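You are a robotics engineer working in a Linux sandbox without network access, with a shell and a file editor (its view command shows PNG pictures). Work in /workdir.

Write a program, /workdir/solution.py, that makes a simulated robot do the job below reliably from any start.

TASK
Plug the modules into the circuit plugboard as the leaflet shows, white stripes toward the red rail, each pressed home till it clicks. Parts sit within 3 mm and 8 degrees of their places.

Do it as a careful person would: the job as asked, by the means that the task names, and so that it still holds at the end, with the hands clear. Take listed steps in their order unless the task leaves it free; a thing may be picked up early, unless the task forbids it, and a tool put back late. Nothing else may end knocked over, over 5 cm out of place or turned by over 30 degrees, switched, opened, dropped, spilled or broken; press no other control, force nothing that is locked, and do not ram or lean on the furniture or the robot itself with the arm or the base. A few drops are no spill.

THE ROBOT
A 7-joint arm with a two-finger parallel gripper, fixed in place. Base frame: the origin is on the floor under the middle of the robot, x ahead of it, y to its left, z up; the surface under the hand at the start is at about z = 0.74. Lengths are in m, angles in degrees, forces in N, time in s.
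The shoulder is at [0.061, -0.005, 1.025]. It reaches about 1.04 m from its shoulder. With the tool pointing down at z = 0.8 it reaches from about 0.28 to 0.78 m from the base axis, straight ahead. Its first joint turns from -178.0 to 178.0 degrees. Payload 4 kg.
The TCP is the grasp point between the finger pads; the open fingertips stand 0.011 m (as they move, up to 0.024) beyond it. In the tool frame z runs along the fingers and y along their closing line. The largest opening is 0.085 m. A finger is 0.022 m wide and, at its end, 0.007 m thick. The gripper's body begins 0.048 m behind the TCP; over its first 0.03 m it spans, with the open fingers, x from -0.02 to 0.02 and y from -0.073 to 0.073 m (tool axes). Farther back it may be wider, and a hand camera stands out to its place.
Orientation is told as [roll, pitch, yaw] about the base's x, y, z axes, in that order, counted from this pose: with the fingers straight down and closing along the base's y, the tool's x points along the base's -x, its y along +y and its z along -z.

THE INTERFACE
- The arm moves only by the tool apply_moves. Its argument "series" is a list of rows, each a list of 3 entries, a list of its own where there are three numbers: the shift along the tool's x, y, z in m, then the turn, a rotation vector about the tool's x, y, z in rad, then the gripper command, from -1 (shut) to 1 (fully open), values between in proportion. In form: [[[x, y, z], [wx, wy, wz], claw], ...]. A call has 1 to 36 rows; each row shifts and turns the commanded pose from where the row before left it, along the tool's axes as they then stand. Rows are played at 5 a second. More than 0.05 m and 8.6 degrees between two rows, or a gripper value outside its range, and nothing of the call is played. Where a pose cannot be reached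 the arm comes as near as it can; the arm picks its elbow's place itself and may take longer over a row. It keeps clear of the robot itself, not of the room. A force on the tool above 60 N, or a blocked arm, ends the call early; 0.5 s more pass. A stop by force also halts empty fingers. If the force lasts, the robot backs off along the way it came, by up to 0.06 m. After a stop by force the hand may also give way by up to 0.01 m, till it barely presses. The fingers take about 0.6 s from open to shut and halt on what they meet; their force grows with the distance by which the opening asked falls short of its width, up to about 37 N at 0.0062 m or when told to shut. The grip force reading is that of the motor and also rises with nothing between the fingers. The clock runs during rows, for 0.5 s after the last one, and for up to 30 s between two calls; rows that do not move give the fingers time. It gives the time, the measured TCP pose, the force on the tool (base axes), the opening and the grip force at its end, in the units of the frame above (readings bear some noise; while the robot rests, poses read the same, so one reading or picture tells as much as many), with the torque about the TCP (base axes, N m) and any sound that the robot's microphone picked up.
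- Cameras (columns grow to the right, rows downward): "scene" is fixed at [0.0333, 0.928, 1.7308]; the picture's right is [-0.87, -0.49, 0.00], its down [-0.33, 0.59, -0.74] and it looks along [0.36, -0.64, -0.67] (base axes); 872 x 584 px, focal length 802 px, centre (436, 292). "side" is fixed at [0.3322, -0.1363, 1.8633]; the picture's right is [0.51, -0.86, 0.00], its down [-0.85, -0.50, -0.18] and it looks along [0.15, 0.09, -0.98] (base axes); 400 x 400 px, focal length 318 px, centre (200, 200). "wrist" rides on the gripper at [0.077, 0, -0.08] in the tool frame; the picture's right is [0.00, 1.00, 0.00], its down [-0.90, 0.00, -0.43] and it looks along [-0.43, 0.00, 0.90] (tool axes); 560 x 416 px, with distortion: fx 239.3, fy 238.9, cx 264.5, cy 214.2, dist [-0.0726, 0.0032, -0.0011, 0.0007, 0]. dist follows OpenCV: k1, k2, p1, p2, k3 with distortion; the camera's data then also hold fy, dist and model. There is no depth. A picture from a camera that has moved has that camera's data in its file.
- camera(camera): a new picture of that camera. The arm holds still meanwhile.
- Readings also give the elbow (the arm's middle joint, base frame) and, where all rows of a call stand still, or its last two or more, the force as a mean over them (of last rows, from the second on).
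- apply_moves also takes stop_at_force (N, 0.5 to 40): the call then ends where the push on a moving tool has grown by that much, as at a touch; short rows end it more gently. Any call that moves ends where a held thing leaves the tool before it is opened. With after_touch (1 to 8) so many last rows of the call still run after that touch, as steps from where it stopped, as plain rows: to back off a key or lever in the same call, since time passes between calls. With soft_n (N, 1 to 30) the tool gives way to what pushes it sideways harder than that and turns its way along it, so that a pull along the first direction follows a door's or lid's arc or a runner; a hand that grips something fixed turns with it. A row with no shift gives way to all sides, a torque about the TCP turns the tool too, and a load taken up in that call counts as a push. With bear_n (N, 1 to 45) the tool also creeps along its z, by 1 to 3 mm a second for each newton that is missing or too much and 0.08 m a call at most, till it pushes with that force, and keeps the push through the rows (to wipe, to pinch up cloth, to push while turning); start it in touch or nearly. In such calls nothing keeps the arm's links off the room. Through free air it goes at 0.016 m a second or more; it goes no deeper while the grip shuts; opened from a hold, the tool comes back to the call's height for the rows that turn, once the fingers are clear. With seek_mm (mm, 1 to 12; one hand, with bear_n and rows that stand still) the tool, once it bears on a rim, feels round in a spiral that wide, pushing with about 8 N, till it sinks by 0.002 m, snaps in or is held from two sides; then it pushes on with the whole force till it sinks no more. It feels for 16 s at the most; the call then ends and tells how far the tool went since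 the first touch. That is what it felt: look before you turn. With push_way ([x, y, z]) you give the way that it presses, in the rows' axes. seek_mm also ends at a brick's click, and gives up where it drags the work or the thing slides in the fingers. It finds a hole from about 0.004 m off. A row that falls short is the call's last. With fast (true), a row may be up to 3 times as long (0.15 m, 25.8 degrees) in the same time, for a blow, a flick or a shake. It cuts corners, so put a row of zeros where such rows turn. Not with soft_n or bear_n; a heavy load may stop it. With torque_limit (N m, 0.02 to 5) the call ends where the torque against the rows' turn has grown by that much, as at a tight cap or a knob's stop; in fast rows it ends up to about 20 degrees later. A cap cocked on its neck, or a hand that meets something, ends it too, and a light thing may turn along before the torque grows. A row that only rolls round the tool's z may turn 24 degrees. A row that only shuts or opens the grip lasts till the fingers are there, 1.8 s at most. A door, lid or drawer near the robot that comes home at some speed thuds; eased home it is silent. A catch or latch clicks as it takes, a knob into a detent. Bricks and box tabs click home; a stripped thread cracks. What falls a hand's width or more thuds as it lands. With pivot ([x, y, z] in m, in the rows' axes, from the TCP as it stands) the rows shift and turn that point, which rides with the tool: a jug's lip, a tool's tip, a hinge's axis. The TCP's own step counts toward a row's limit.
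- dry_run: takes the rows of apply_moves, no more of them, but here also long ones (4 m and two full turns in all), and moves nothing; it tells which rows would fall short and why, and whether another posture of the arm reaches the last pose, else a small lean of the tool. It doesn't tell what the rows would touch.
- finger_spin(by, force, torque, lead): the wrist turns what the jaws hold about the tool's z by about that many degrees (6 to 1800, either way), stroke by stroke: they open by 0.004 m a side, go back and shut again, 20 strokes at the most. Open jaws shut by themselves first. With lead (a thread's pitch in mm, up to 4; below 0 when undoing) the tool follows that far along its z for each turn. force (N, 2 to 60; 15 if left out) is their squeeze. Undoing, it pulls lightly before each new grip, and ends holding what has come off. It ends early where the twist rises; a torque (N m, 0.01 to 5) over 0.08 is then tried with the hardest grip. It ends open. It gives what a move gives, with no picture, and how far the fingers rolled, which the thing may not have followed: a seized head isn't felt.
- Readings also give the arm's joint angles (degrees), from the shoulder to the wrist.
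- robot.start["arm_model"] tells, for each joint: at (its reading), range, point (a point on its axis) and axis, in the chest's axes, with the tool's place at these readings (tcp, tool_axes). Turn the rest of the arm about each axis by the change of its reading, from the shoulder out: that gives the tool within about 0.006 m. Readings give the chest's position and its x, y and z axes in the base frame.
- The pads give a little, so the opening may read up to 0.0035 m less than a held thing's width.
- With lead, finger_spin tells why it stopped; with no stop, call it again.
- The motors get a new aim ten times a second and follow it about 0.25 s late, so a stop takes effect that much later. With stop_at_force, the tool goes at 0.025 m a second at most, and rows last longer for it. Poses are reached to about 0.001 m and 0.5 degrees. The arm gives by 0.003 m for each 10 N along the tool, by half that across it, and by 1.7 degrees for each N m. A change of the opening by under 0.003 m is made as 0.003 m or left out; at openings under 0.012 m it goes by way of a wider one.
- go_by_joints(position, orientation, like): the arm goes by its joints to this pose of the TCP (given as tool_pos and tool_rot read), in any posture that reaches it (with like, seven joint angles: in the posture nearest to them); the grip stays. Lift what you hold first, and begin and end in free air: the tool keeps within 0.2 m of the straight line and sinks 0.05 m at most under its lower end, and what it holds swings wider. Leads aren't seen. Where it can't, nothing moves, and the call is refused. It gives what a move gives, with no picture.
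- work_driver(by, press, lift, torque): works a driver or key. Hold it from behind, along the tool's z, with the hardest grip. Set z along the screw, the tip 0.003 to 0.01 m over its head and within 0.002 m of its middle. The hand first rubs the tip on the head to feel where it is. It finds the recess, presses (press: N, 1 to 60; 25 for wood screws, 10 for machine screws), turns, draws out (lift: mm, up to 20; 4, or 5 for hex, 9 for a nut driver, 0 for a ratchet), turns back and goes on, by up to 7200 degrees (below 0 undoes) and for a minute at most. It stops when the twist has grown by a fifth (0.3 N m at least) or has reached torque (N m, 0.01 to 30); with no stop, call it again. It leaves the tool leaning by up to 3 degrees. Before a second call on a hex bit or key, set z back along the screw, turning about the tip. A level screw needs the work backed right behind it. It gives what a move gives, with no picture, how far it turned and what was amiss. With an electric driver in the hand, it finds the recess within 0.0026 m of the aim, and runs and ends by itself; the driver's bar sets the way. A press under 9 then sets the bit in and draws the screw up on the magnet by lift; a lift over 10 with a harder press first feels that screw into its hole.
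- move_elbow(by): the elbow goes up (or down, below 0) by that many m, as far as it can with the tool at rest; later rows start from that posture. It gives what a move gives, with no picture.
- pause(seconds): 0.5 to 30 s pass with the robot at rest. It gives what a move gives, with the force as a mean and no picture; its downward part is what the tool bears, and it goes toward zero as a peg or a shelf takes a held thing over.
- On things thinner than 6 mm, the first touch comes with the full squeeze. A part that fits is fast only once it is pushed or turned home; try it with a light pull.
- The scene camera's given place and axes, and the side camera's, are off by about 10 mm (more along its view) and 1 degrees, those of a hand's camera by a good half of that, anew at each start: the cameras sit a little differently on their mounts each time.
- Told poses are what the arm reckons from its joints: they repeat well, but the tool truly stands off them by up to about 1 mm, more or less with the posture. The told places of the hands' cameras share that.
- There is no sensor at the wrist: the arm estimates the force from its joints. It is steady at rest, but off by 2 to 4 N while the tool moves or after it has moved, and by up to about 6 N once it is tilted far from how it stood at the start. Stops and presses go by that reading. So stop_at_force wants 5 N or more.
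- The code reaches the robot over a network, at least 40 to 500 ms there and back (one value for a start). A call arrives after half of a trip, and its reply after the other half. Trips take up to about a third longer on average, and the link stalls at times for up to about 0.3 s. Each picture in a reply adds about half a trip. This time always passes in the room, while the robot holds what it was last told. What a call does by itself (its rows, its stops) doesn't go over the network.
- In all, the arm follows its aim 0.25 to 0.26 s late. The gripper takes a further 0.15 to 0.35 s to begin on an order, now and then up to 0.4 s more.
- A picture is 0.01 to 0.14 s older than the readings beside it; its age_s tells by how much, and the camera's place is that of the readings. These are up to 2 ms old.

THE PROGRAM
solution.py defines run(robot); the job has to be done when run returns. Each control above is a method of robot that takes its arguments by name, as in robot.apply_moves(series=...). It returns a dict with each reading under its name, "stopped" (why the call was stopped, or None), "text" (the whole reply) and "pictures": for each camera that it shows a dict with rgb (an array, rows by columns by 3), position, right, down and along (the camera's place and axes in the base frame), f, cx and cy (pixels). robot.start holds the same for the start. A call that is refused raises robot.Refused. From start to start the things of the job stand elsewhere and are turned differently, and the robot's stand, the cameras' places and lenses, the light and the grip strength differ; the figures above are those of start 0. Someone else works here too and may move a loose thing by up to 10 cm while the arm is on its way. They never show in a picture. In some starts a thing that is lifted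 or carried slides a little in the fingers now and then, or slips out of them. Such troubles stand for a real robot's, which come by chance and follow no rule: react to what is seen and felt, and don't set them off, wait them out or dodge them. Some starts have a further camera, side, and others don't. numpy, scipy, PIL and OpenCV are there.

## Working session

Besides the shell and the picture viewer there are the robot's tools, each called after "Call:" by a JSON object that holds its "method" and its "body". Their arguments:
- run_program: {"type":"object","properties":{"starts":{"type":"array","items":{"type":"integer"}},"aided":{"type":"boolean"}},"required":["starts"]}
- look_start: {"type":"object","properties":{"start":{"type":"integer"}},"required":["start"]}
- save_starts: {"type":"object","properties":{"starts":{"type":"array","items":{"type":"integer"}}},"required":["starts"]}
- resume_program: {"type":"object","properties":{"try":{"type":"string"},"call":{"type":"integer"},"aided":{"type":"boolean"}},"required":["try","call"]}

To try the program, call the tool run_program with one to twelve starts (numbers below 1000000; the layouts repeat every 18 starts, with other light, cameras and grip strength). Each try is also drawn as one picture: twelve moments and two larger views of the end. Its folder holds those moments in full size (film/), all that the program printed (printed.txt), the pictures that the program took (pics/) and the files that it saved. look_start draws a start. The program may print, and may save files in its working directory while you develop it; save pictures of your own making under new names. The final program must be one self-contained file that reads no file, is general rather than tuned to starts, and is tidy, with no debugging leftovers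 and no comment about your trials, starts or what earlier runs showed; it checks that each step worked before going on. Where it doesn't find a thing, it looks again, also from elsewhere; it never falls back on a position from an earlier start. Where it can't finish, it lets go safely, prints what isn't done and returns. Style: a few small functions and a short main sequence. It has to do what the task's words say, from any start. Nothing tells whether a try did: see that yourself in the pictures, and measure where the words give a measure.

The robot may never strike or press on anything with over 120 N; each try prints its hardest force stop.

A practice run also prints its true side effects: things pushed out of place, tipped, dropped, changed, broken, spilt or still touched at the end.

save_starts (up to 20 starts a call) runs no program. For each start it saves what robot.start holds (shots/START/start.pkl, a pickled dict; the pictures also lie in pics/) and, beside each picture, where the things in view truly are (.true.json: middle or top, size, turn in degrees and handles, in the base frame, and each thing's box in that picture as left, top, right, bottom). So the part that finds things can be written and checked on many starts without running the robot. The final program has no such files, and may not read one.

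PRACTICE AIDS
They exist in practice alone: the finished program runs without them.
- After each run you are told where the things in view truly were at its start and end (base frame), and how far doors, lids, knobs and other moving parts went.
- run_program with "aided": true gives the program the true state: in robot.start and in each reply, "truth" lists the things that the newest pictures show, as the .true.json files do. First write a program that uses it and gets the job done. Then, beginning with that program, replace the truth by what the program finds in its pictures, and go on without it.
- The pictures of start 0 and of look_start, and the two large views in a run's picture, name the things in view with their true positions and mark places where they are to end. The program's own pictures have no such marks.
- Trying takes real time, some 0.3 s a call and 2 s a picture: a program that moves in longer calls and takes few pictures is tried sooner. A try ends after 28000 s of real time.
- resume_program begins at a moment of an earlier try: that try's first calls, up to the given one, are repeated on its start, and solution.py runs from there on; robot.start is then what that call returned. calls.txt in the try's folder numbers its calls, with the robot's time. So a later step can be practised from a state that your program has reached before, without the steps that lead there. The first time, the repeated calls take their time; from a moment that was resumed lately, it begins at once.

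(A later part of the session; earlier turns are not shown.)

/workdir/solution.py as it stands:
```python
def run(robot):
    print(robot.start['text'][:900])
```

View /workdir/v/a.png

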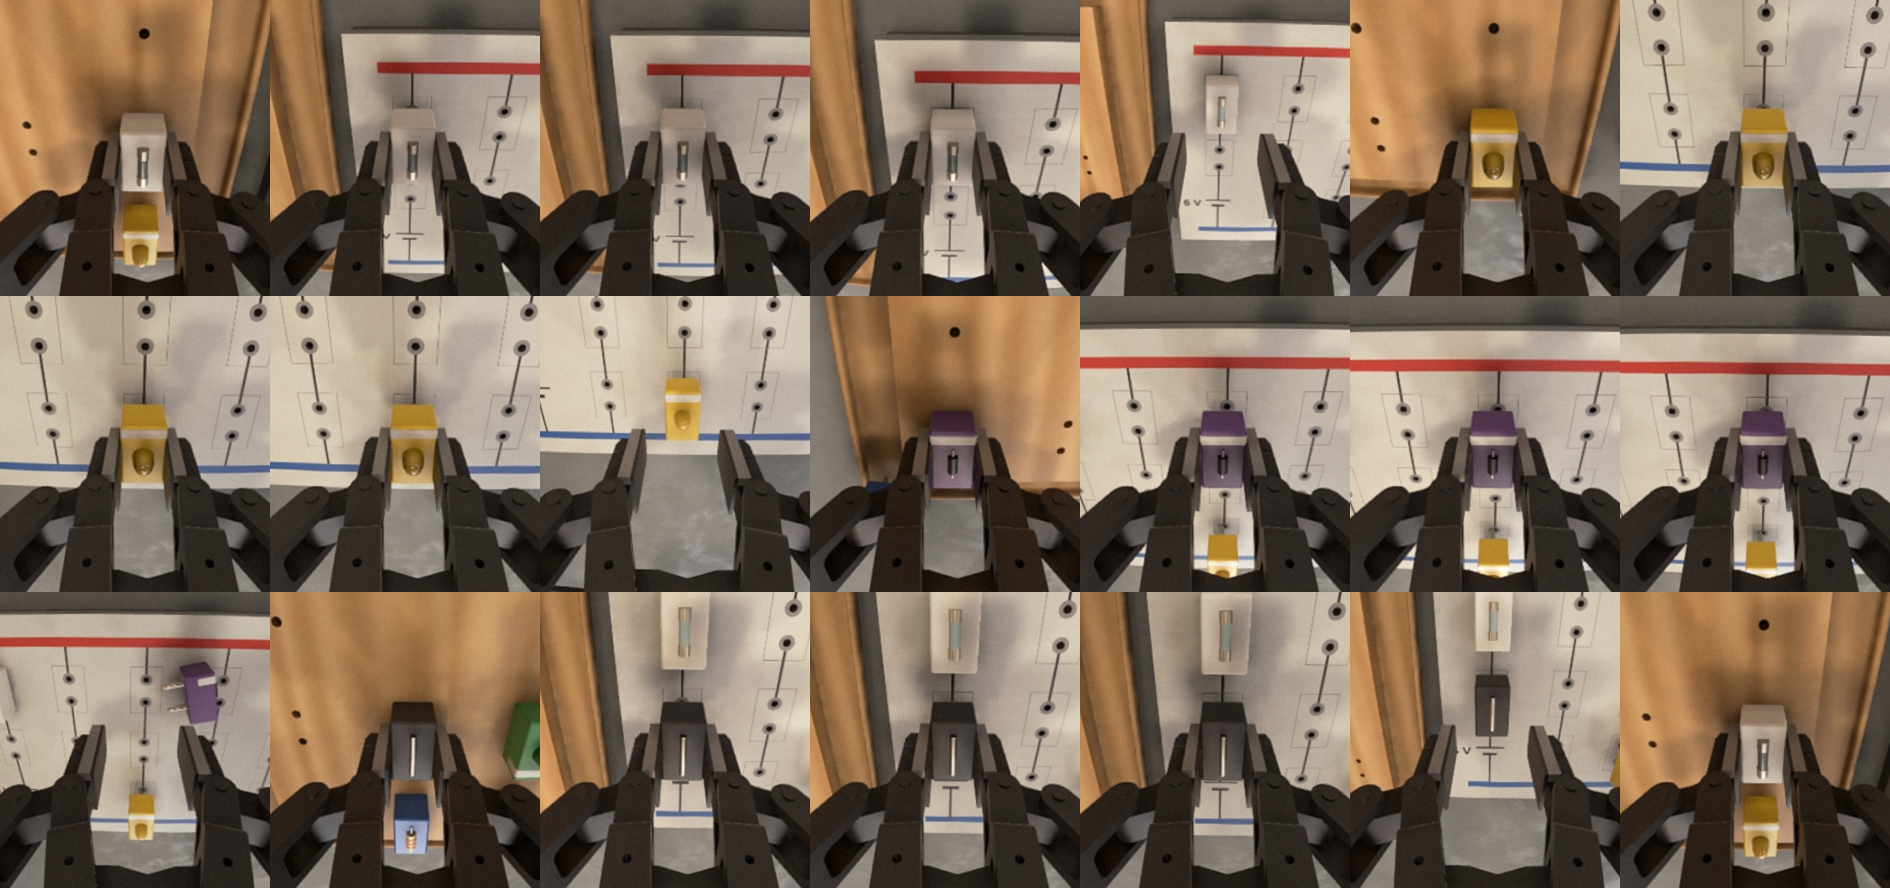

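```bash
cd /workdir && ls && cat build.py && cat src/p1_base.py src/p2*.py
```

```text
build.py
cache
cal0.py
collect1.py
collect2.py
dev.py
geo.py
kin0.py
lib.py
mont.py
mv.py
mv2.py
pics
runs
shots
solution.py
src
start0
t1.py
t10.py
t11.py
t12.py
t13.py
t14.py
t15.py
t16.py
t2.py
t3.py
t4.py
t5.py
t6.py
t7.py
t8.py
t9.py
v
import glob,sys
s=''.join(open(f).read() for f in sorted(glob.glob('/workdir/src/p*.py')))
open('/workdir/lib.py','w').write(s)
if len(sys.argv)>1:
    extra=''.join(open(f).read() for f in sys.argv[1:] if f!='final')
    open('/workdir/solution.py','w').write(s.rstrip('\n')+'\n'+extra)
"""Plugs the modules of the lamp circuit into the plugboard, in the leaflet's order.

The wrist camera is calibrated on the board's sockets; then board, trays, leaflet and modules are
located. Each module is measured from close by, turned upright (by way of the table where one
grip won't do), measured again in the hand, felt into its sockets and pressed till it clicks.
"""
import functools
import itertools
from dataclasses import dataclass, field

import cv2
import numpy as np
from scipy import ndimage
from scipy.optimize import least_squares
from scipy.spatial import cKDTree
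from scipy.spatial.transform import Rotation

# The leaflet's steps as (kind, column, row): columns count from the battery, rows from the red rail.
CIRCUIT = [
    ("link", 0, 1), ("fuse", 0, 0),
    ("red lamp", 1, 2), ("blue resistor", 1, 1), ("link", 1, 0),
    ("yellow lamp", 2, 2), ("beige resistor", 2, 1), ("diode", 2, 0),
    ("green lamp", 3, 2), ("beige resistor", 3, 1), ("link", 3, 0),
    ("orange lamp", 4, 2), ("blue resistor", 4, 1), ("diode", 4, 0),
]

# Sizes in m. A module's frame lies in the middle of its body: y towards the stripe, z away from the pins.
TABLE_Z = 0.74
BOARD = np.array([0.31, 0.23, 0.03])
BOARD_TOP = TABLE_Z + BOARD[2]
SLOT_PITCH, PIN_PITCH, PIN_LENGTH = 0.058, 0.019, 0.014
BODY = np.array([0.011, 0.019, 0.010])
HAND_Y_RANGE = (-0.58, 0.90)

UP = np.array([0.0, 0.0, 1.0])
FINGERS_DOWN = np.diag([-1.0, 1.0, -1.0])


class Setback(Exception):
    """A step didn't work; the robot has to look again before it goes on."""


# ---------------------------------------------------------------- geometry

def unit(v):
    return v / np.maximum(np.linalg.norm(v, axis=-1, keepdims=True), 1e-12)


def turn(vector):
    """Rotation matrices for rotation vectors."""
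    vector = np.asarray(vector, float)
    return Rotation.from_rotvec(vector.reshape(-1, 3)).as_matrix().reshape(vector.shape + (3,))


def pose(rotation=np.eye(3), position=(0, 0, 0)):
    rotation, position = np.asarray(rotation, float), np.asarray(position, float)
    out = np.zeros(np.broadcast_shapes(rotation.shape[:-2], position.shape[:-1]) + (4, 4))
    out[..., :3, :3], out[..., :3, 3], out[..., 3, 3] = rotation, position, 1
    return out


def flat_pose(x, y, z, yaw):
    return pose(turn(UP * yaw), (x, y, z))


def shifted(frame, by):
    return pose(frame[..., :3, :3], frame[..., :3, 3] + by)


def carry(frame, points):
    """Points given in a frame, expressed in that frame's parent."""
    return points @ np.swapaxes(frame[..., :3, :3], -1, -2) + frame[..., None, :3, 3]


def apart(a, b):
    """Distance and angle (degrees) between two poses."""
    cosine = ((a[..., :3, :3] * b[..., :3, :3]).sum((-1, -2)) - 1) / 2
    return np.linalg.norm(a[..., :3, 3] - b[..., :3, 3], axis=-1), np.degrees(np.arccos(np.clip(cosine, -1, 1)))


def angle_about(a, b, axis):
    return np.degrees(np.arctan2((np.cross(a, b) * axis).sum(-1), (a * b).sum(-1)))


def grid(*axes):
    return np.array(list(itertools.product(*axes)), float)


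@dataclass
class Boxes:
    """Oriented boxes: their frames and half sizes."""
    frames: np.ndarray = field(default_factory=lambda: np.zeros((0, 4, 4)))
    halves: np.ndarray = field(default_factory=lambda: np.zeros((0, 3)))

    @staticmethod
    def spanning(*spans):
        """Boxes from (x0, x1, y0, y1, z0, z1)."""
        spans = np.array(spans, float).reshape(-1, 3, 2)
        return Boxes(pose(position=spans.mean(2)), abs(spans[..., 1] - spans[..., 0]) / 2)

    def at(self, frame):
        return Boxes(frame @ self.frames, self.halves)

    def grown(self, by):
        return Boxes(self.frames, self.halves + by)

    def __add__(self, other):
        return Boxes(np.concatenate([self.frames, other.frames]), np.concatenate([self.halves, other.halves]))

    def pierced(self, origin, points):
        """Whether the lines of sight from origin to the points pass through a box."""
        inverse = np.linalg.inv(self.frames)
        start = carry(inverse, np.reshape(origin, (-1, 3)))
        way = carry(inverse, points) - start + 1e-12
        reach = self.halves[:, None] / abs(way)
        enter, leave = (-start / way - reach).max(-1), (-start / way + reach).min(-1)
        return ((enter < leave) & (enter < 1) & (leave > 0)).any(0)


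def clearance(frames, movers, things, most=0.03):
    """For each frame, the least gap between the boxes riding on it and the things (below 0: overlap)."""
    riding = frames[:, None] @ movers.frames
    offset = riding[:, :, None, :3, 3] - things.frames[:, :3, 3]
    local = np.einsum("nmti,tij->nmtj", offset, things.frames[:, :3, :3])
    rough = np.linalg.norm(np.maximum(abs(local) - things.halves, 0), axis=-1)
    n, m, t = np.nonzero(rough < np.linalg.norm(movers.halves, axis=1)[:, None] + most)
    own = np.swapaxes(riding[n, m, :3, :3], 1, 2) @ things.frames[t, :3, :3]
    crossed = np.cross(own[:, :, None], np.eye(3)).reshape(-1, 9, 3)
    axes = unit(np.concatenate([own, np.broadcast_to(np.eye(3), own.shape), crossed], 1))
    gaps = (abs(axes @ local[n, m, t, :, None]) - abs(axes) @ things.halves[t, :, None]
            - abs(axes @ np.swapaxes(own, 1, 2)) @ movers.halves[m, :, None])[..., 0]
    out = np.full(len(frames), most)
    np.minimum.at(out, n, np.where(axes.any(-1), gaps, -1).max(1, initial=-1))
    return out


# ---------------------------------------------------------------- the arm

FULL_OPENING = 0.085
HAND_BODY = Boxes.spanning(
    (-0.020, 0.020, -0.046, 0.046, -0.105, -0.050), (-0.038, 0.038, -0.038, 0.038, -0.170, -0.102),
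    (-0.056, -0.030, -0.015, 0.015, -0.124, -0.085), (0.030, 0.079, -0.046, 0.046, -0.170, -0.139),
    (-0.043, 0.043, -0.043, 0.043, -0.355, -0.170),
) + Boxes(pose(turn([0, -0.445, 0]), (0.083, 0, -0.101))[None], np.full((1, 3), 0.015))


def fingertip(opening):
    """How far the fingertips stand beyond the TCP."""
    return np.interp(opening, [0, 0.022, 0.038, 0.051, 0.07, 0.085], [0.0242, 0.0236, 0.0223, 0.0203, 0.016, 0.011])


def finger_boxes(opening):
    y, z = opening / 2, fingertip(opening)
    parts = [(0.011, y, y + 0.007, z - 0.038, z), (0.007, y, y + 0.014, z - 0.040, z - 0.006),
             (0.014, y, y + 0.032, z - 0.062, z - 0.042), (0.019, 0, y + 0.030 + (0.085 - opening) * 0.4, -0.1, z - 0.060)]
    return Boxes.spanning(*[(-x, x, side * y0, side * y1, z0, z1) for x, y0, y1, z0, z1 in parts for side in (1, -1)])


def hand_boxes(opening):
    return finger_boxes(opening) + HAND_BODY


def hand_pose(position, yaw, lean=(0, 0, 0)):
    """Fingers down, turned by yaw about the vertical, then leant by a level rotation vector (radians)."""
    return pose(turn(lean) @ turn(np.multiply.outer(yaw, UP)) @ FINGERS_DOWN, position)


def pitched_pose(position, yaw, pitch):
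    """Fingers down, turned by yaw and pitched so that the camera rises (degrees)."""
    return hand_pose(position, np.radians(yaw)) @ pose(turn(np.multiply.outer(np.radians(pitch), [0, 1, 0])))


class Arm:
    """Moves the tool along checked paths and keeps track of the commanded pose."""

    def __init__(self, robot):
        self.robot, self.state, self.sounds = robot, robot.start, []
        model, chest = robot.start["arm_model"], np.array(robot.start["chest position"])
        joints = np.array([model["point"][1], model["point"][3], model["point"][5], model["tcp"]])
        self.links = np.linalg.norm(np.diff(joints, axis=0), axis=1)
        self.shoulder = chest + [*model["point"][0][:2], joints[0, 2]]
        self.aim, self.opening, self.shut = self.tool, FULL_OPENING, False

    @property
    def tool(self):
        rotation = Rotation.from_euler("xyz", self.state["tool_rot"], degrees=True).as_matrix()
        return pose(rotation @ FINGERS_DOWN, self.state["tool_pos"])

    def call(self, control, **arguments):
        reply = getattr(self.robot, control)(**arguments)
        if reply.get("heard"):
            self.sounds.append(str(reply["heard"]))
        if "tool_pos" in reply:
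            self.state = reply
        return reply

    def posture(self, tools):
        """Stretch of the arm (1 is straight), bearing, and the three wrist angles, with the elbow up."""
        upper, lower, hand = self.links
        fingers = tools[..., :3, 2]
        wrist = tools[..., :3, 3] - hand * fingers - self.shoulder
        span = np.linalg.norm(wrist, axis=-1, keepdims=True)
        hinge = unit(np.cross(UP, wrist))
        along = (span ** 2 + upper ** 2 - lower ** 2) / (2 * span)
        elbow = (along * wrist + np.sqrt(np.maximum(upper ** 2 - along ** 2, 0)) * np.cross(wrist, hinge)) / span
        forearm = unit(wrist - elbow)
        bend = unit(np.cross(forearm, fingers))
        return (span[..., 0] / (upper + lower), np.degrees(np.arctan2(wrist[..., 1], wrist[..., 0])),
                angle_about(hinge, bend, -forearm), angle_about(forearm, fingers, bend),
                angle_about(-bend, tools[..., :3, 1], -fingers))

    def reaches(self, tools):
        stretch, _, twist, bend, roll = self.posture(tools)
        return (stretch > 0.42) & (stretch < 0.985) & (abs(twist) < 110) & (bend > 18) & (bend < 108) & (abs(roll) < 152)

    def yaw_and_lean(self, tool, roll=None):
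        """The arguments of hand_pose for a tool pose, with the yaw wound as the last joint will be."""
        fingers = tool[:3, 2]
        lean = unit(np.cross(-UP, fingers)) * np.arccos(np.clip(-fingers[2], -1, 1))
        level = turn(-lean) @ tool[:3, :3] @ FINGERS_DOWN
        _, bearing, _, _, planned_roll = self.posture(tool)
        near = np.radians((planned_roll if roll is None else roll) + bearing + 180)
        return near + (np.arctan2(level[1, 0], level[0, 0]) - near + np.pi) % (2 * np.pi) - np.pi, lean

    def route(self, stations):
        """Closely spaced poses from the commanded pose through the stations."""
        keys = [np.hstack([self.aim[:3, 3], *self.yaw_and_lean(self.aim, self.state["joint angles"][6])])]
        keys += [np.hstack([tool[:3, 3], *self.yaw_and_lean(tool)]) for tool in stations]
        steps = []
        for a, b in zip(keys, keys[1:]):
            count = max(np.linalg.norm(b[:3] - a[:3]) / 0.04, np.linalg.norm(b[3:] - a[3:]) / 0.13)
            steps += [*np.linspace(a, b, int(count) + 2)[1:], b]
        steps = np.array(steps[:-1])
        return hand_pose(steps[:, :3], steps[:, 3], steps[:, 4:])

    def rows(self, poses):
        grip = -1.0 if self.shut else min(1.0, 2 * self.opening / FULL_OPENING - 1)
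        steps = np.linalg.inv(np.concatenate([self.aim[None], poses[:-1]])) @ poses
        turns = Rotation.from_matrix(steps[:, :3, :3]).as_rotvec()
        return [[step[:3, 3].tolist(), rotation.tolist(), float(grip)] for step, rotation in zip(steps, turns)]

    def can_follow(self, poses):
        """Asks the robot whether the arm gets through the poses."""
        kept = poses[::-1][::-(-len(poses) // 36)][::-1]
        return "would fall short" not in self.call("dry_run", series=self.rows(kept))

    def play(self, poses, **options):
        """Moves through the poses; tells whether the end was reached."""
        for first in range(0, len(poses), 36):
            part = poses[first:first + 36]
            reply = self.call("apply_moves", series=self.rows(part), **options)
            distance, angle = apart(part[-1], self.tool)
            strayed = bool(reply["stopped"]) or distance > 0.006 or angle > 2.5
            error = Rotation.from_matrix(self.tool[:3, :3] @ part[-1, :3, :3].T).as_rotvec()
            self.aim = pose(turn(error * (1 if angle > 2.5 else 0.25)) @ part[-1, :3, :3], self.tool[:3, 3])
            if strayed:
                return False
            self.aim[:3, 3] += 0.7 * (part[-1, :3, 3] - self.tool[:3, 3])
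        return True

    def slide(self, goal, step=0.02, **options):
        """Moves straight to a nearby pose."""
        distance, angle = apart(self.aim, goal)
        share = np.linspace(0, 1, int(max(distance / step, angle / 7)) + 2)[1:, None]
        rotation = Rotation.from_matrix(goal[:3, :3] @ self.aim[:3, :3].T).as_rotvec()
        way = goal[:3, 3] - self.aim[:3, 3]
        return self.play(pose(turn(share * rotation) @ self.aim[:3, :3], self.aim[:3, 3] + share * way), **options)

    def rest(self, rows=1, **options):
        return self.play(np.repeat(self.aim[None], rows, 0), **options)

    def detours(self, goal):
        """Lists of stations that end at the goal, the most direct first."""
        yield [goal]
        ends = self.aim, goal
        for height in (0.86, 0.92):
            yield [shifted(end, UP * max(0, height - end[2, 3])) for end in ends] + [goal]
        for height, radius in ((0.90, 0.66), (0.94, 0.55), (1.0, 0.48)):
            inner = []
            for end in ends:
                yaw, lean = self.yaw_and_lean(end)
                place = end[:2, 3] * min(1, radius / np.linalg.norm(end[:2, 3]))
                inner.append(hand_pose([*place, max(height, end[2, 3])], yaw, lean * 0.5))
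            yield inner + [goal]
            yield [shifted(self.aim, UP * 0.04)] + inner + [shifted(goal, UP * 0.04), goal]

    def travel(self, goal, obstacles, load=Boxes()):
        """Goes to the goal by the first way that is clear of the obstacles and within reach."""
        movers = hand_boxes(self.opening) + load
        ends = np.array([self.aim, goal])
        end_gaps = clearance(ends, movers, obstacles)
        for stations in self.detours(goal):
            poses = self.route(stations)
            away = np.linalg.norm(poses[:, None, :3, 3] - ends[:, :3, 3], axis=-1)
            needed = np.minimum(0.02, (end_gaps - 0.003 + 0.15 * away).min(1))
            if (clearance(poses, movers, obstacles) >= needed).all() and self.can_follow(poses):
                if self.play(poses):
                    return
                raise Setback("the arm was stopped on its way")
        raise Setback("there is no clear way")
```

```bash
cd /workdir && cat src/p3*.py src/p4*.py
```

```text
# ---------------------------------------------------------------- pictures

CAMERA_IN_TOOL = pose(np.array([[0, -0.9025, -0.4308], [1, 0, 0], [0, -0.4308, 0.9025]]), (0.077, 0, -0.08))


class View:
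    """A picture of the wrist camera. The mount corrects the camera's told place."""

    def __init__(self, picture, tool, opening, mount):
        self.rgb = np.asarray(picture["rgb"])[..., :3].astype(np.float32)
        axes = np.column_stack([picture["right"], picture["down"], picture["along"]])
        self.told = pose(Rotation.from_matrix(axes).as_matrix(), picture["position"])
        self.tool, self.opening, self.frame = tool, opening, self.told @ mount
        self.focal = np.array([picture["f"], picture.get("fy", picture["f"])])
        self.centre = np.array([picture["cx"], picture["cy"]]) - 0.5
        self.distortion = np.array(picture.get("dist", np.zeros(5)), float)

    @property
    def eye(self):
        return self.frame[:3, 3]

    def dots(self):
        return dark_dots(self)

    def pixels(self, points):
        """Where points of the base frame appear; those far off the axis land outside the picture."""
        local = (points - self.eye) @ self.frame[:3, :3]
        depth = np.maximum(local[..., 2], 1e-3)
        x, y = np.clip(local[..., 0] / depth, -1.7, 1.7), np.clip(local[..., 1] / depth, -1.3, 1.3)
        k1, k2, p1, p2, k3 = self.distortion
        r2 = x * x + y * y
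        gain = 1 + r2 * (k1 + r2 * (k2 + r2 * k3)) + 2 * (p1 * y + p2 * x)
        return np.stack([x * gain + p2 * r2, y * gain + p1 * r2], -1) * self.focal + self.centre

    def rays(self, pixels):
        matrix = np.array([[self.focal[0], 0, self.centre[0]], [0, self.focal[1], self.centre[1]], [0, 0, 1]])
        flat = cv2.undistortPoints(np.vstack([pixels, self.centre])[:, None], matrix, self.distortion)[:-1, 0]
        return np.column_stack([flat, np.ones(len(flat))]) @ self.frame[:3, :3].T

    def on_level(self, pixels, height):
        """The points at a height that the pixels show."""
        rays = self.rays(pixels)
        return self.eye + rays * (height - self.eye[2]) / np.minimum(rays[:, 2:], -1e-3)

    def unhidden(self, margin=3):
        """1 where the hand doesn't cover the picture, else 0."""
        mask = np.ones(self.rgb.shape[:2], np.uint8)
        hand = (finger_boxes(self.opening) + Boxes(HAND_BODY.frames[:1], HAND_BODY.halves[:1])).at(self.tool)
        for frame, half in zip(hand.frames, hand.halves):
            outline = cv2.convexHull(np.int32(self.pixels(carry(frame, grid(*[(-1, 0, 1)] * 3) * half)).round()))
            cv2.fillConvexPoly(mask, outline, 0)
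        return cv2.erode(mask, np.ones((2 * margin + 1,) * 2, np.uint8)).astype(np.float32)


def sample(image, pixels):
    """The image's values at the pixels, interpolated; 0 outside."""
    flat = np.asarray(pixels, np.float32).reshape(-1, 2)
    padded = np.concatenate([flat, np.zeros((-len(flat) % 512 + 512, 2), np.float32)]).reshape(-1, 512, 2)
    values = cv2.remap(image, padded, None, cv2.INTER_LINEAR)
    return values.reshape((-1,) + image.shape[2:])[:len(flat)].reshape(pixels.shape[:-1] + image.shape[2:])


# ---------------------------------------------------------------- the board

def slot_in_board(column, row):
    """The pose of a plugged-in module. The board's frame lies on its top, y towards the red rail."""
    return pose(position=((column - 2) * SLOT_PITCH, (1 - row) * SLOT_PITCH, BODY[2]))


LEVEL_DOUBTS = np.array([0, -0.008, 0.008, -0.016, 0.016])
SOCKETS = np.array([slot_in_board(column, row)[:3, 3] + (0, side * PIN_PITCH / 2, -BODY[2])
                    for _, column, row in CIRCUIT for side in (1, -1)])


def dark_dots(view):
    """The pixels of small, round, dark spots on a light, colourless ground."""
    grey = cv2.GaussianBlur(np.log(view.rgb.mean(2) + 5), (0, 0), 1.8)
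    xx, yy, xy = [cv2.Sobel(grey, -1, *orders, scale=0.25) for orders in ((2, 0), (0, 2), (1, 1))]
    depth, stretch = (xx + yy) / 2, np.hypot((xx - yy) / 2, xy)
    ground = cv2.medianBlur(np.uint8(view.rgb), 15).astype(np.float32)
    plain = (ground.min(2) > 0.55 * ground.max(2)) & (ground.mean(2) > 70) & (view.unhidden() > 0)
    peaks = (depth == ndimage.maximum_filter(depth, 7)) & (depth > 0.02) & (stretch < 0.45 * depth) & plain
    y, x = np.array(np.nonzero(peaks[3:-3, 3:-3])) + 3

    def vertex(before, after):
        return (before - after) / (2 * (before + after - 2 * depth[y, x]) - 1e-9)

    return np.column_stack([x + vertex(depth[y, x - 1], depth[y, x + 1]), y + vertex(depth[y - 1, x], depth[y + 1, x])])


def rail_contrast(view, boards):
    """How red the red rail and how blue the blue rail look, if the board lay at these poses."""
    rails = grid(np.linspace(-0.12, 0.12, 13), (0.096, -0.096), [0])
    colours = np.log(sample(view.rgb, view.pixels(carry(boards, rails))) + 10)
    return ((colours[..., 0] - colours[..., 2]) * np.sign(rails[:, 1])).mean(-1)


def guess_board(views):
    """The board's pose, to a cm or so, from the view in which most sockets line up; or None."""
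    best, most = None, 12
    for view, height in itertools.product(views, BOARD_TOP + LEVEL_DOUBTS):
        spots = view.on_level(view.dots, height)
        spots = spots[np.linalg.norm(spots - view.eye, axis=1) < 0.45]
        tree = cKDTree(spots)
        pairs = tree.query_pairs(SLOT_PITCH * 1.05, output_type="ndarray")
        pairs = np.concatenate([pairs, pairs[:, ::-1]])
        pairs = pairs[np.linalg.norm(spots[pairs[:, 0]] - spots[pairs[:, 1]], axis=1) > SLOT_PITCH * 0.95]
        if not len(pairs):
            continue
        way = spots[pairs[:, 1]] - spots[pairs[:, 0]]
        frames = pose(turn(np.outer(np.arctan2(way[:, 1], way[:, 0]), UP)), spots[pairs[:, 0]])
        boards = (frames[:, None] @ pose(position=-SOCKETS[8:20])).reshape(-1, 4, 4)
        misses = tree.query(carry(boards, SOCKETS), distance_upper_bound=0.006)[0]
        scores = np.maximum(1 - (misses / 0.006) ** 2, 0).sum(1)
        top = np.argsort(-scores)[:200]
        scores = scores[top] + 8 * rail_contrast(view, boards[top])
        if scores.max() > most:
            best, most = shifted(boards[top[scores.argmax()]], UP * (BOARD_TOP - height)), scores.max()
    return best


def matched_sockets(view, board, slack):
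    """Sockets and the dark dots that show them, if the board may appear up to slack off its place."""
    sockets, best, most = carry(board, SOCKETS), (SOCKETS[:0], view.dots[:0]), 4
    for height in board[2, 3] + (LEVEL_DOUBTS if slack > 0.01 else np.zeros(1)):
        offsets = (view.on_level(view.dots, height)[None] - sockets[:, None])[..., :2]
        near = np.linalg.norm(sockets - view.eye, axis=1) < 0.38
        socket, dot = np.nonzero((np.linalg.norm(offsets, axis=-1) < slack) & near[:, None])
        offsets = offsets[socket, dot]
        agree = np.maximum(1 - ((offsets[:, None] - offsets) ** 2).sum(-1) / 0.004 ** 2, 0)
        if agree.sum(1).max(initial=0) > most:
            good, most = agree[agree.sum(1).argmax()] > 0, agree.sum(1).max()
            best = SOCKETS[socket[good]], view.dots[dot[good]]
    return best


def adjust_board(views, board, mount=None, slacks=(0.03, 0.03, 0.005, 0.002)):
    """Fits the board's pose to the sockets in the views, and the camera's mount too if one is given.

    Returns the board, the mount and the number of sockets that fit.
    """
    def apply(change):
        if mount is None:
            return board @ flat_pose(*change[:2], 0, change[2]), None
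        fitted = mount @ pose(turn(change[7:]), change[4:7])
        for view in views:
            view.frame = view.told @ fitted
        return board @ flat_pose(*change[:2], change[3], change[2]), fitted

    def errors(change):
        moved, _ = apply(change)
        misses = [(view.pixels(carry(moved, sockets)) - dots).ravel() for view, (sockets, dots) in zip(views, matches)]
        return np.concatenate(misses + [change * 20, [(moved[2, 3] - BOARD_TOP) * 500]])

    change = np.zeros(3 if mount is None else 10)
    for slack in slacks:
        moved, _ = apply(change)
        matches = [matched_sockets(view, moved, slack) for view in views]
        change = least_squares(errors, change, loss="soft_l1", f_scale=0.4, x_scale=0.01).x
    return *apply(change), sum(len(dots) for _, dots in matches)


# ---------------------------------------------------------------- the other things on the table

MAP_CELL = 0.002
MAP_X, MAP_Y = np.arange(0.28, 1.0, MAP_CELL), np.arange(HAND_Y_RANGE[0], HAND_Y_RANGE[1], MAP_CELL)
RIM = 0.011

ROOM_BOXES = Boxes.spanning((0.2, 1.3, -0.7, 1.0, TABLE_Z - 0.1, TABLE_Z),
                            (0.0, 1.3, HAND_Y_RANGE[0] - 0.3, HAND_Y_RANGE[0], 0.6, 1.3))
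BOARD_BOXES = Boxes(pose(position=[(0, 0, -BOARD[2] / 2)]), BOARD[None] / 2)
TRAY_BOXES = Boxes.spanning(
    (-0.155, 0.155, -0.13, 0.13, 0, 0.005), (-0.125, 0.125, -0.095, 0.095, 0, 0.021),
    (-0.155, -0.150, -0.13, 0.13, 0, RIM), (0.150, 0.155, -0.13, 0.13, 0, RIM),
    (-0.155, 0.155, -0.13, -0.125, 0, RIM), (-0.155, 0.155, 0.125, 0.13, 0, RIM))
CORD_TRAY_BOXES = Boxes.spanning((0, 0.2, -0.155, 0.155, 0, RIM), (0.015, 0.2, -0.14, 0.14, 0, 0.018))
LEAFLET_BOXES = (Boxes.spanning((-0.002, 0.004, -0.212, 0.212, 0, 0.305)).at(pose(turn([0, np.radians(30), 0])))
                 + Boxes.spanning((0, 0.16, -0.212, 0.212, 0, 0.005)))


def board_white(views, board):
    """The colour of the board's blank parts, against which other colours are judged."""
    blank = carry(board, grid((np.arange(4) - 1.5) * SLOT_PITCH, np.linspace(-0.08, 0.08, 9), [0]))
    seen = [sample(view.rgb, view.pixels(blank))[sample(view.unhidden(), view.pixels(blank)) > 0.99] for view in views]
    return np.percentile(np.concatenate(seen), 60, axis=0).astype(np.float32)


def tones(view, white):
    """Per pixel: redness, blueness (both against green) and brightness, as logarithms; the board's are 0."""
    logs = np.log((cv2.GaussianBlur(view.rgb, (0, 0), 0.7) + 8) / (white + 8))
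    return np.dstack([logs[..., 0] - logs[..., 1], logs[..., 2] - logs[..., 1], logs.max(2)])


def ramp(value, low, high):
    return np.clip((value - low) / (high - low), 0, 1).astype(np.float32)


def level_map(views, images, height):
    """For each cell of the map, the least value that the views show at that height."""
    cells = np.stack([*np.meshgrid(MAP_X, MAP_Y), np.full((len(MAP_Y), len(MAP_X)), height)], -1)
    least = np.full(cells.shape[:2], np.inf, np.float32)
    for view, image in zip(views, images):
        pixels = view.pixels(cells)
        steep = unit(view.eye - cells)[..., 2] > 0.68
        least = np.where(steep & (sample(view.unhidden(), pixels) > 0.99), np.minimum(least, sample(image, pixels)), least)
    return np.where(np.isfinite(least), least, 0).astype(np.float32)


def map_pixels(points):
    return (points[..., :2] - (MAP_X[0], MAP_Y[0])) / MAP_CELL


def blank_out(chart, frame, half):
    cv2.fillConvexPoly(chart, np.int32(map_pixels(carry(frame, np.array(
        [(-1, -1, 0), (-1, 1, 0), (1, 1, 0), (1, -1, 0)]) * (*half, 0)))), 0)


def climb(score, frames, shift, tilt, rounds, tries=24):
    """Improves each frame's score by random steps in its own axes that shrink round by round."""
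    random, scores = np.random.default_rng(0), score(frames)
    for size in np.geomspace(1, 0.15, rounds):
        steps = random.normal(size=(2, len(frames), tries, 3)) * size
        steps *= random.random(steps.shape) < 0.6
        trials = frames[:, None] @ pose(turn(steps[0] * tilt), steps[1] * shift)
        values = score(trials.reshape(-1, 4, 4)).reshape(len(frames), tries)
        best = trials[np.arange(len(frames)), values.argmax(1)]
        frames = np.where((values.max(1) > scores)[:, None, None], best, frames)
        scores = np.maximum(scores, values.max(1))
    return frames, scores


def find_outline(chart, corners, yaws):
    """Where on the table an outline (inside to the left of its run) best bounds a bright area, and how well."""
    corners = np.column_stack([corners, np.zeros(len(corners))])
    points = np.concatenate([np.linspace(a, b, 10)[1:-1] for a, b in zip(corners, corners[1:])])
    inward = np.repeat(np.cross(UP, unit(np.diff(corners, axis=0))), 8, 0)

    def contrast(blur):
        soft = cv2.GaussianBlur(chart, (0, 0), blur / MAP_CELL)
        return lambda frames: (sample(soft, map_pixels(carry(frames, points + inward * blur * 1.5)))
                               - sample(soft, map_pixels(carry(frames, points - inward * blur * 1.5)))).mean(-1)

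    coarse, places = contrast(0.008), grid(MAP_X[::6], MAP_Y[::6], [TABLE_Z])
    starts = [places[coarse(pose(turn(UP * yaw), places)).argmax()] for yaw in yaws]
    frames = pose(turn(np.outer(yaws, UP)), starts)
    frames, _ = climb(coarse, frames, (0.006, 0.006, 0), (0, 0, 0.04), 6)
    frames, scores = climb(contrast(0.002), frames, (0.003, 0.003, 0), (0, 0, 0.015), 10)
    return frames[scores.argmax()], scores.max()


def find_fixtures(views, white, board):
    """Boxes for the module trays, the cord trays and the leaflet."""
    shades = [tones(view, white) for view in views]
    wood = level_map(views, [ramp(shade[..., 0] - shade[..., 1], 0.2, 0.4) for shade in shades], TABLE_Z + RIM)
    paper = level_map(views, [ramp(shade[..., 2], -0.9, -0.1) * ramp(shade[..., 0] - shade[..., 1], 0.3, 0.15)
                              for shade in shades], TABLE_Z + 0.004)
    blank_out(paper, board, BOARD[:2] / 2 + 0.004)
    paper[:, MAP_X < board[0, 3]] = 0
    paper = np.maximum.accumulate(cv2.morphologyEx(paper, cv2.MORPH_OPEN, np.ones((25, 1), np.uint8)), 1)
    facing = np.radians(np.arange(-20, 21, 5))
    leaflet, fit = find_outline(paper, [(0.05, 0.21), (0, 0.21), (0, -0.21), (0.05, -0.21)], facing)
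    if fit < 0.15:
        raise Setback("the leaflet isn't found")
    boxes = LEAFLET_BOXES.at(shifted(leaflet, -0.002 * leaflet[:3, 0]))
    for _ in range(2):
        outline = np.array([(1, 1), (-1, 1), (-1, -1), (1, -1), (1, 1)]) * TRAY_BOXES.halves[0, :2]
        tray, fit = find_outline(wood, outline, np.radians(np.arange(-90, 90, 6)))
        if fit > 0.4:
            boxes += TRAY_BOXES.at(tray)
            blank_out(wood, tray, TRAY_BOXES.halves[0, :2] + 0.004)
    wood[:, MAP_X < leaflet[0, 3] - 0.1] = 0
    for _ in range(2):
        tray, fit = find_outline(wood, [(0.1, 0.155), (0, 0.155), (0, -0.155), (0.1, -0.155)], facing)
        if fit > 0.3:
            boxes += CORD_TRAY_BOXES.at(tray)
            blank_out(wood, tray, (0.25, 0.165))
    return boxes


# ---------------------------------------------------------------- where to look from

def viewpoints(arm, target, obstacles):
    """Reachable, clear tool poses from which the camera sees a point from close by, with their drawbacks."""
    options = grid(range(0, 360, 30), (0, 20, 40), range(0, 360, 45), (14, 30), (0.15, 0.19, 0.24))
    yaw, pitch, bearing, slant, distance = options.T
    bearing, slant = np.radians(bearing), np.radians(slant)
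    way = np.column_stack([np.sin(slant) * np.cos(bearing), np.sin(slant) * np.sin(bearing), np.cos(slant)])
    tools = pitched_pose((0, 0, 0), yaw, pitch)
    cameras = tools @ CAMERA_IN_TOOL
    tools[:, :3, 3] = target + way * distance[:, None] - cameras[:, :3, 3]
    x, y, z = np.einsum("nij,ni->jn", cameras[:, :3, :3], -way)
    framed = (y > -0.55 * z) & (((abs(x) < 0.7 * z) & (y < 0.02 * z)) | ((abs(x) < 0.16 * z) & (y < 0.45 * z)))
    keep = np.nonzero(framed & arm.reaches(tools) & (tools[:, 2, 3] > TABLE_Z + 0.085))[0]
    keep = keep[clearance(tools[keep], hand_boxes(FULL_OPENING), obstacles) > 0.02]
    eyes = target + way[keep] * distance[keep, None]
    around = target + grid((-0.012, 0.012), (-0.012, 0.012), [0.006])
    hidden = np.array([obstacles.pierced(eye, around).mean() for eye in eyes])
    return tools[keep], way[keep], 8 * distance[keep] + 2 * hidden


def next_viewpoints(arm, target, obstacles, earlier):
    """The best few tool poses for a further look at a point, given the views of it so far."""
    tools, ways, cost = viewpoints(arm, target, obstacles)
    distance, angle = apart(tools, arm.aim)
    cost = cost + distance + angle / 250
    if earlier:
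        likeness = (ways @ unit(np.array([view.eye for view in earlier]) - target).T).max(1)
        cost -= np.minimum(np.degrees(np.arccos(np.clip(likeness, -1, 1))), 48) / 30
    return tools[np.argsort(cost)[:40:4]]
```

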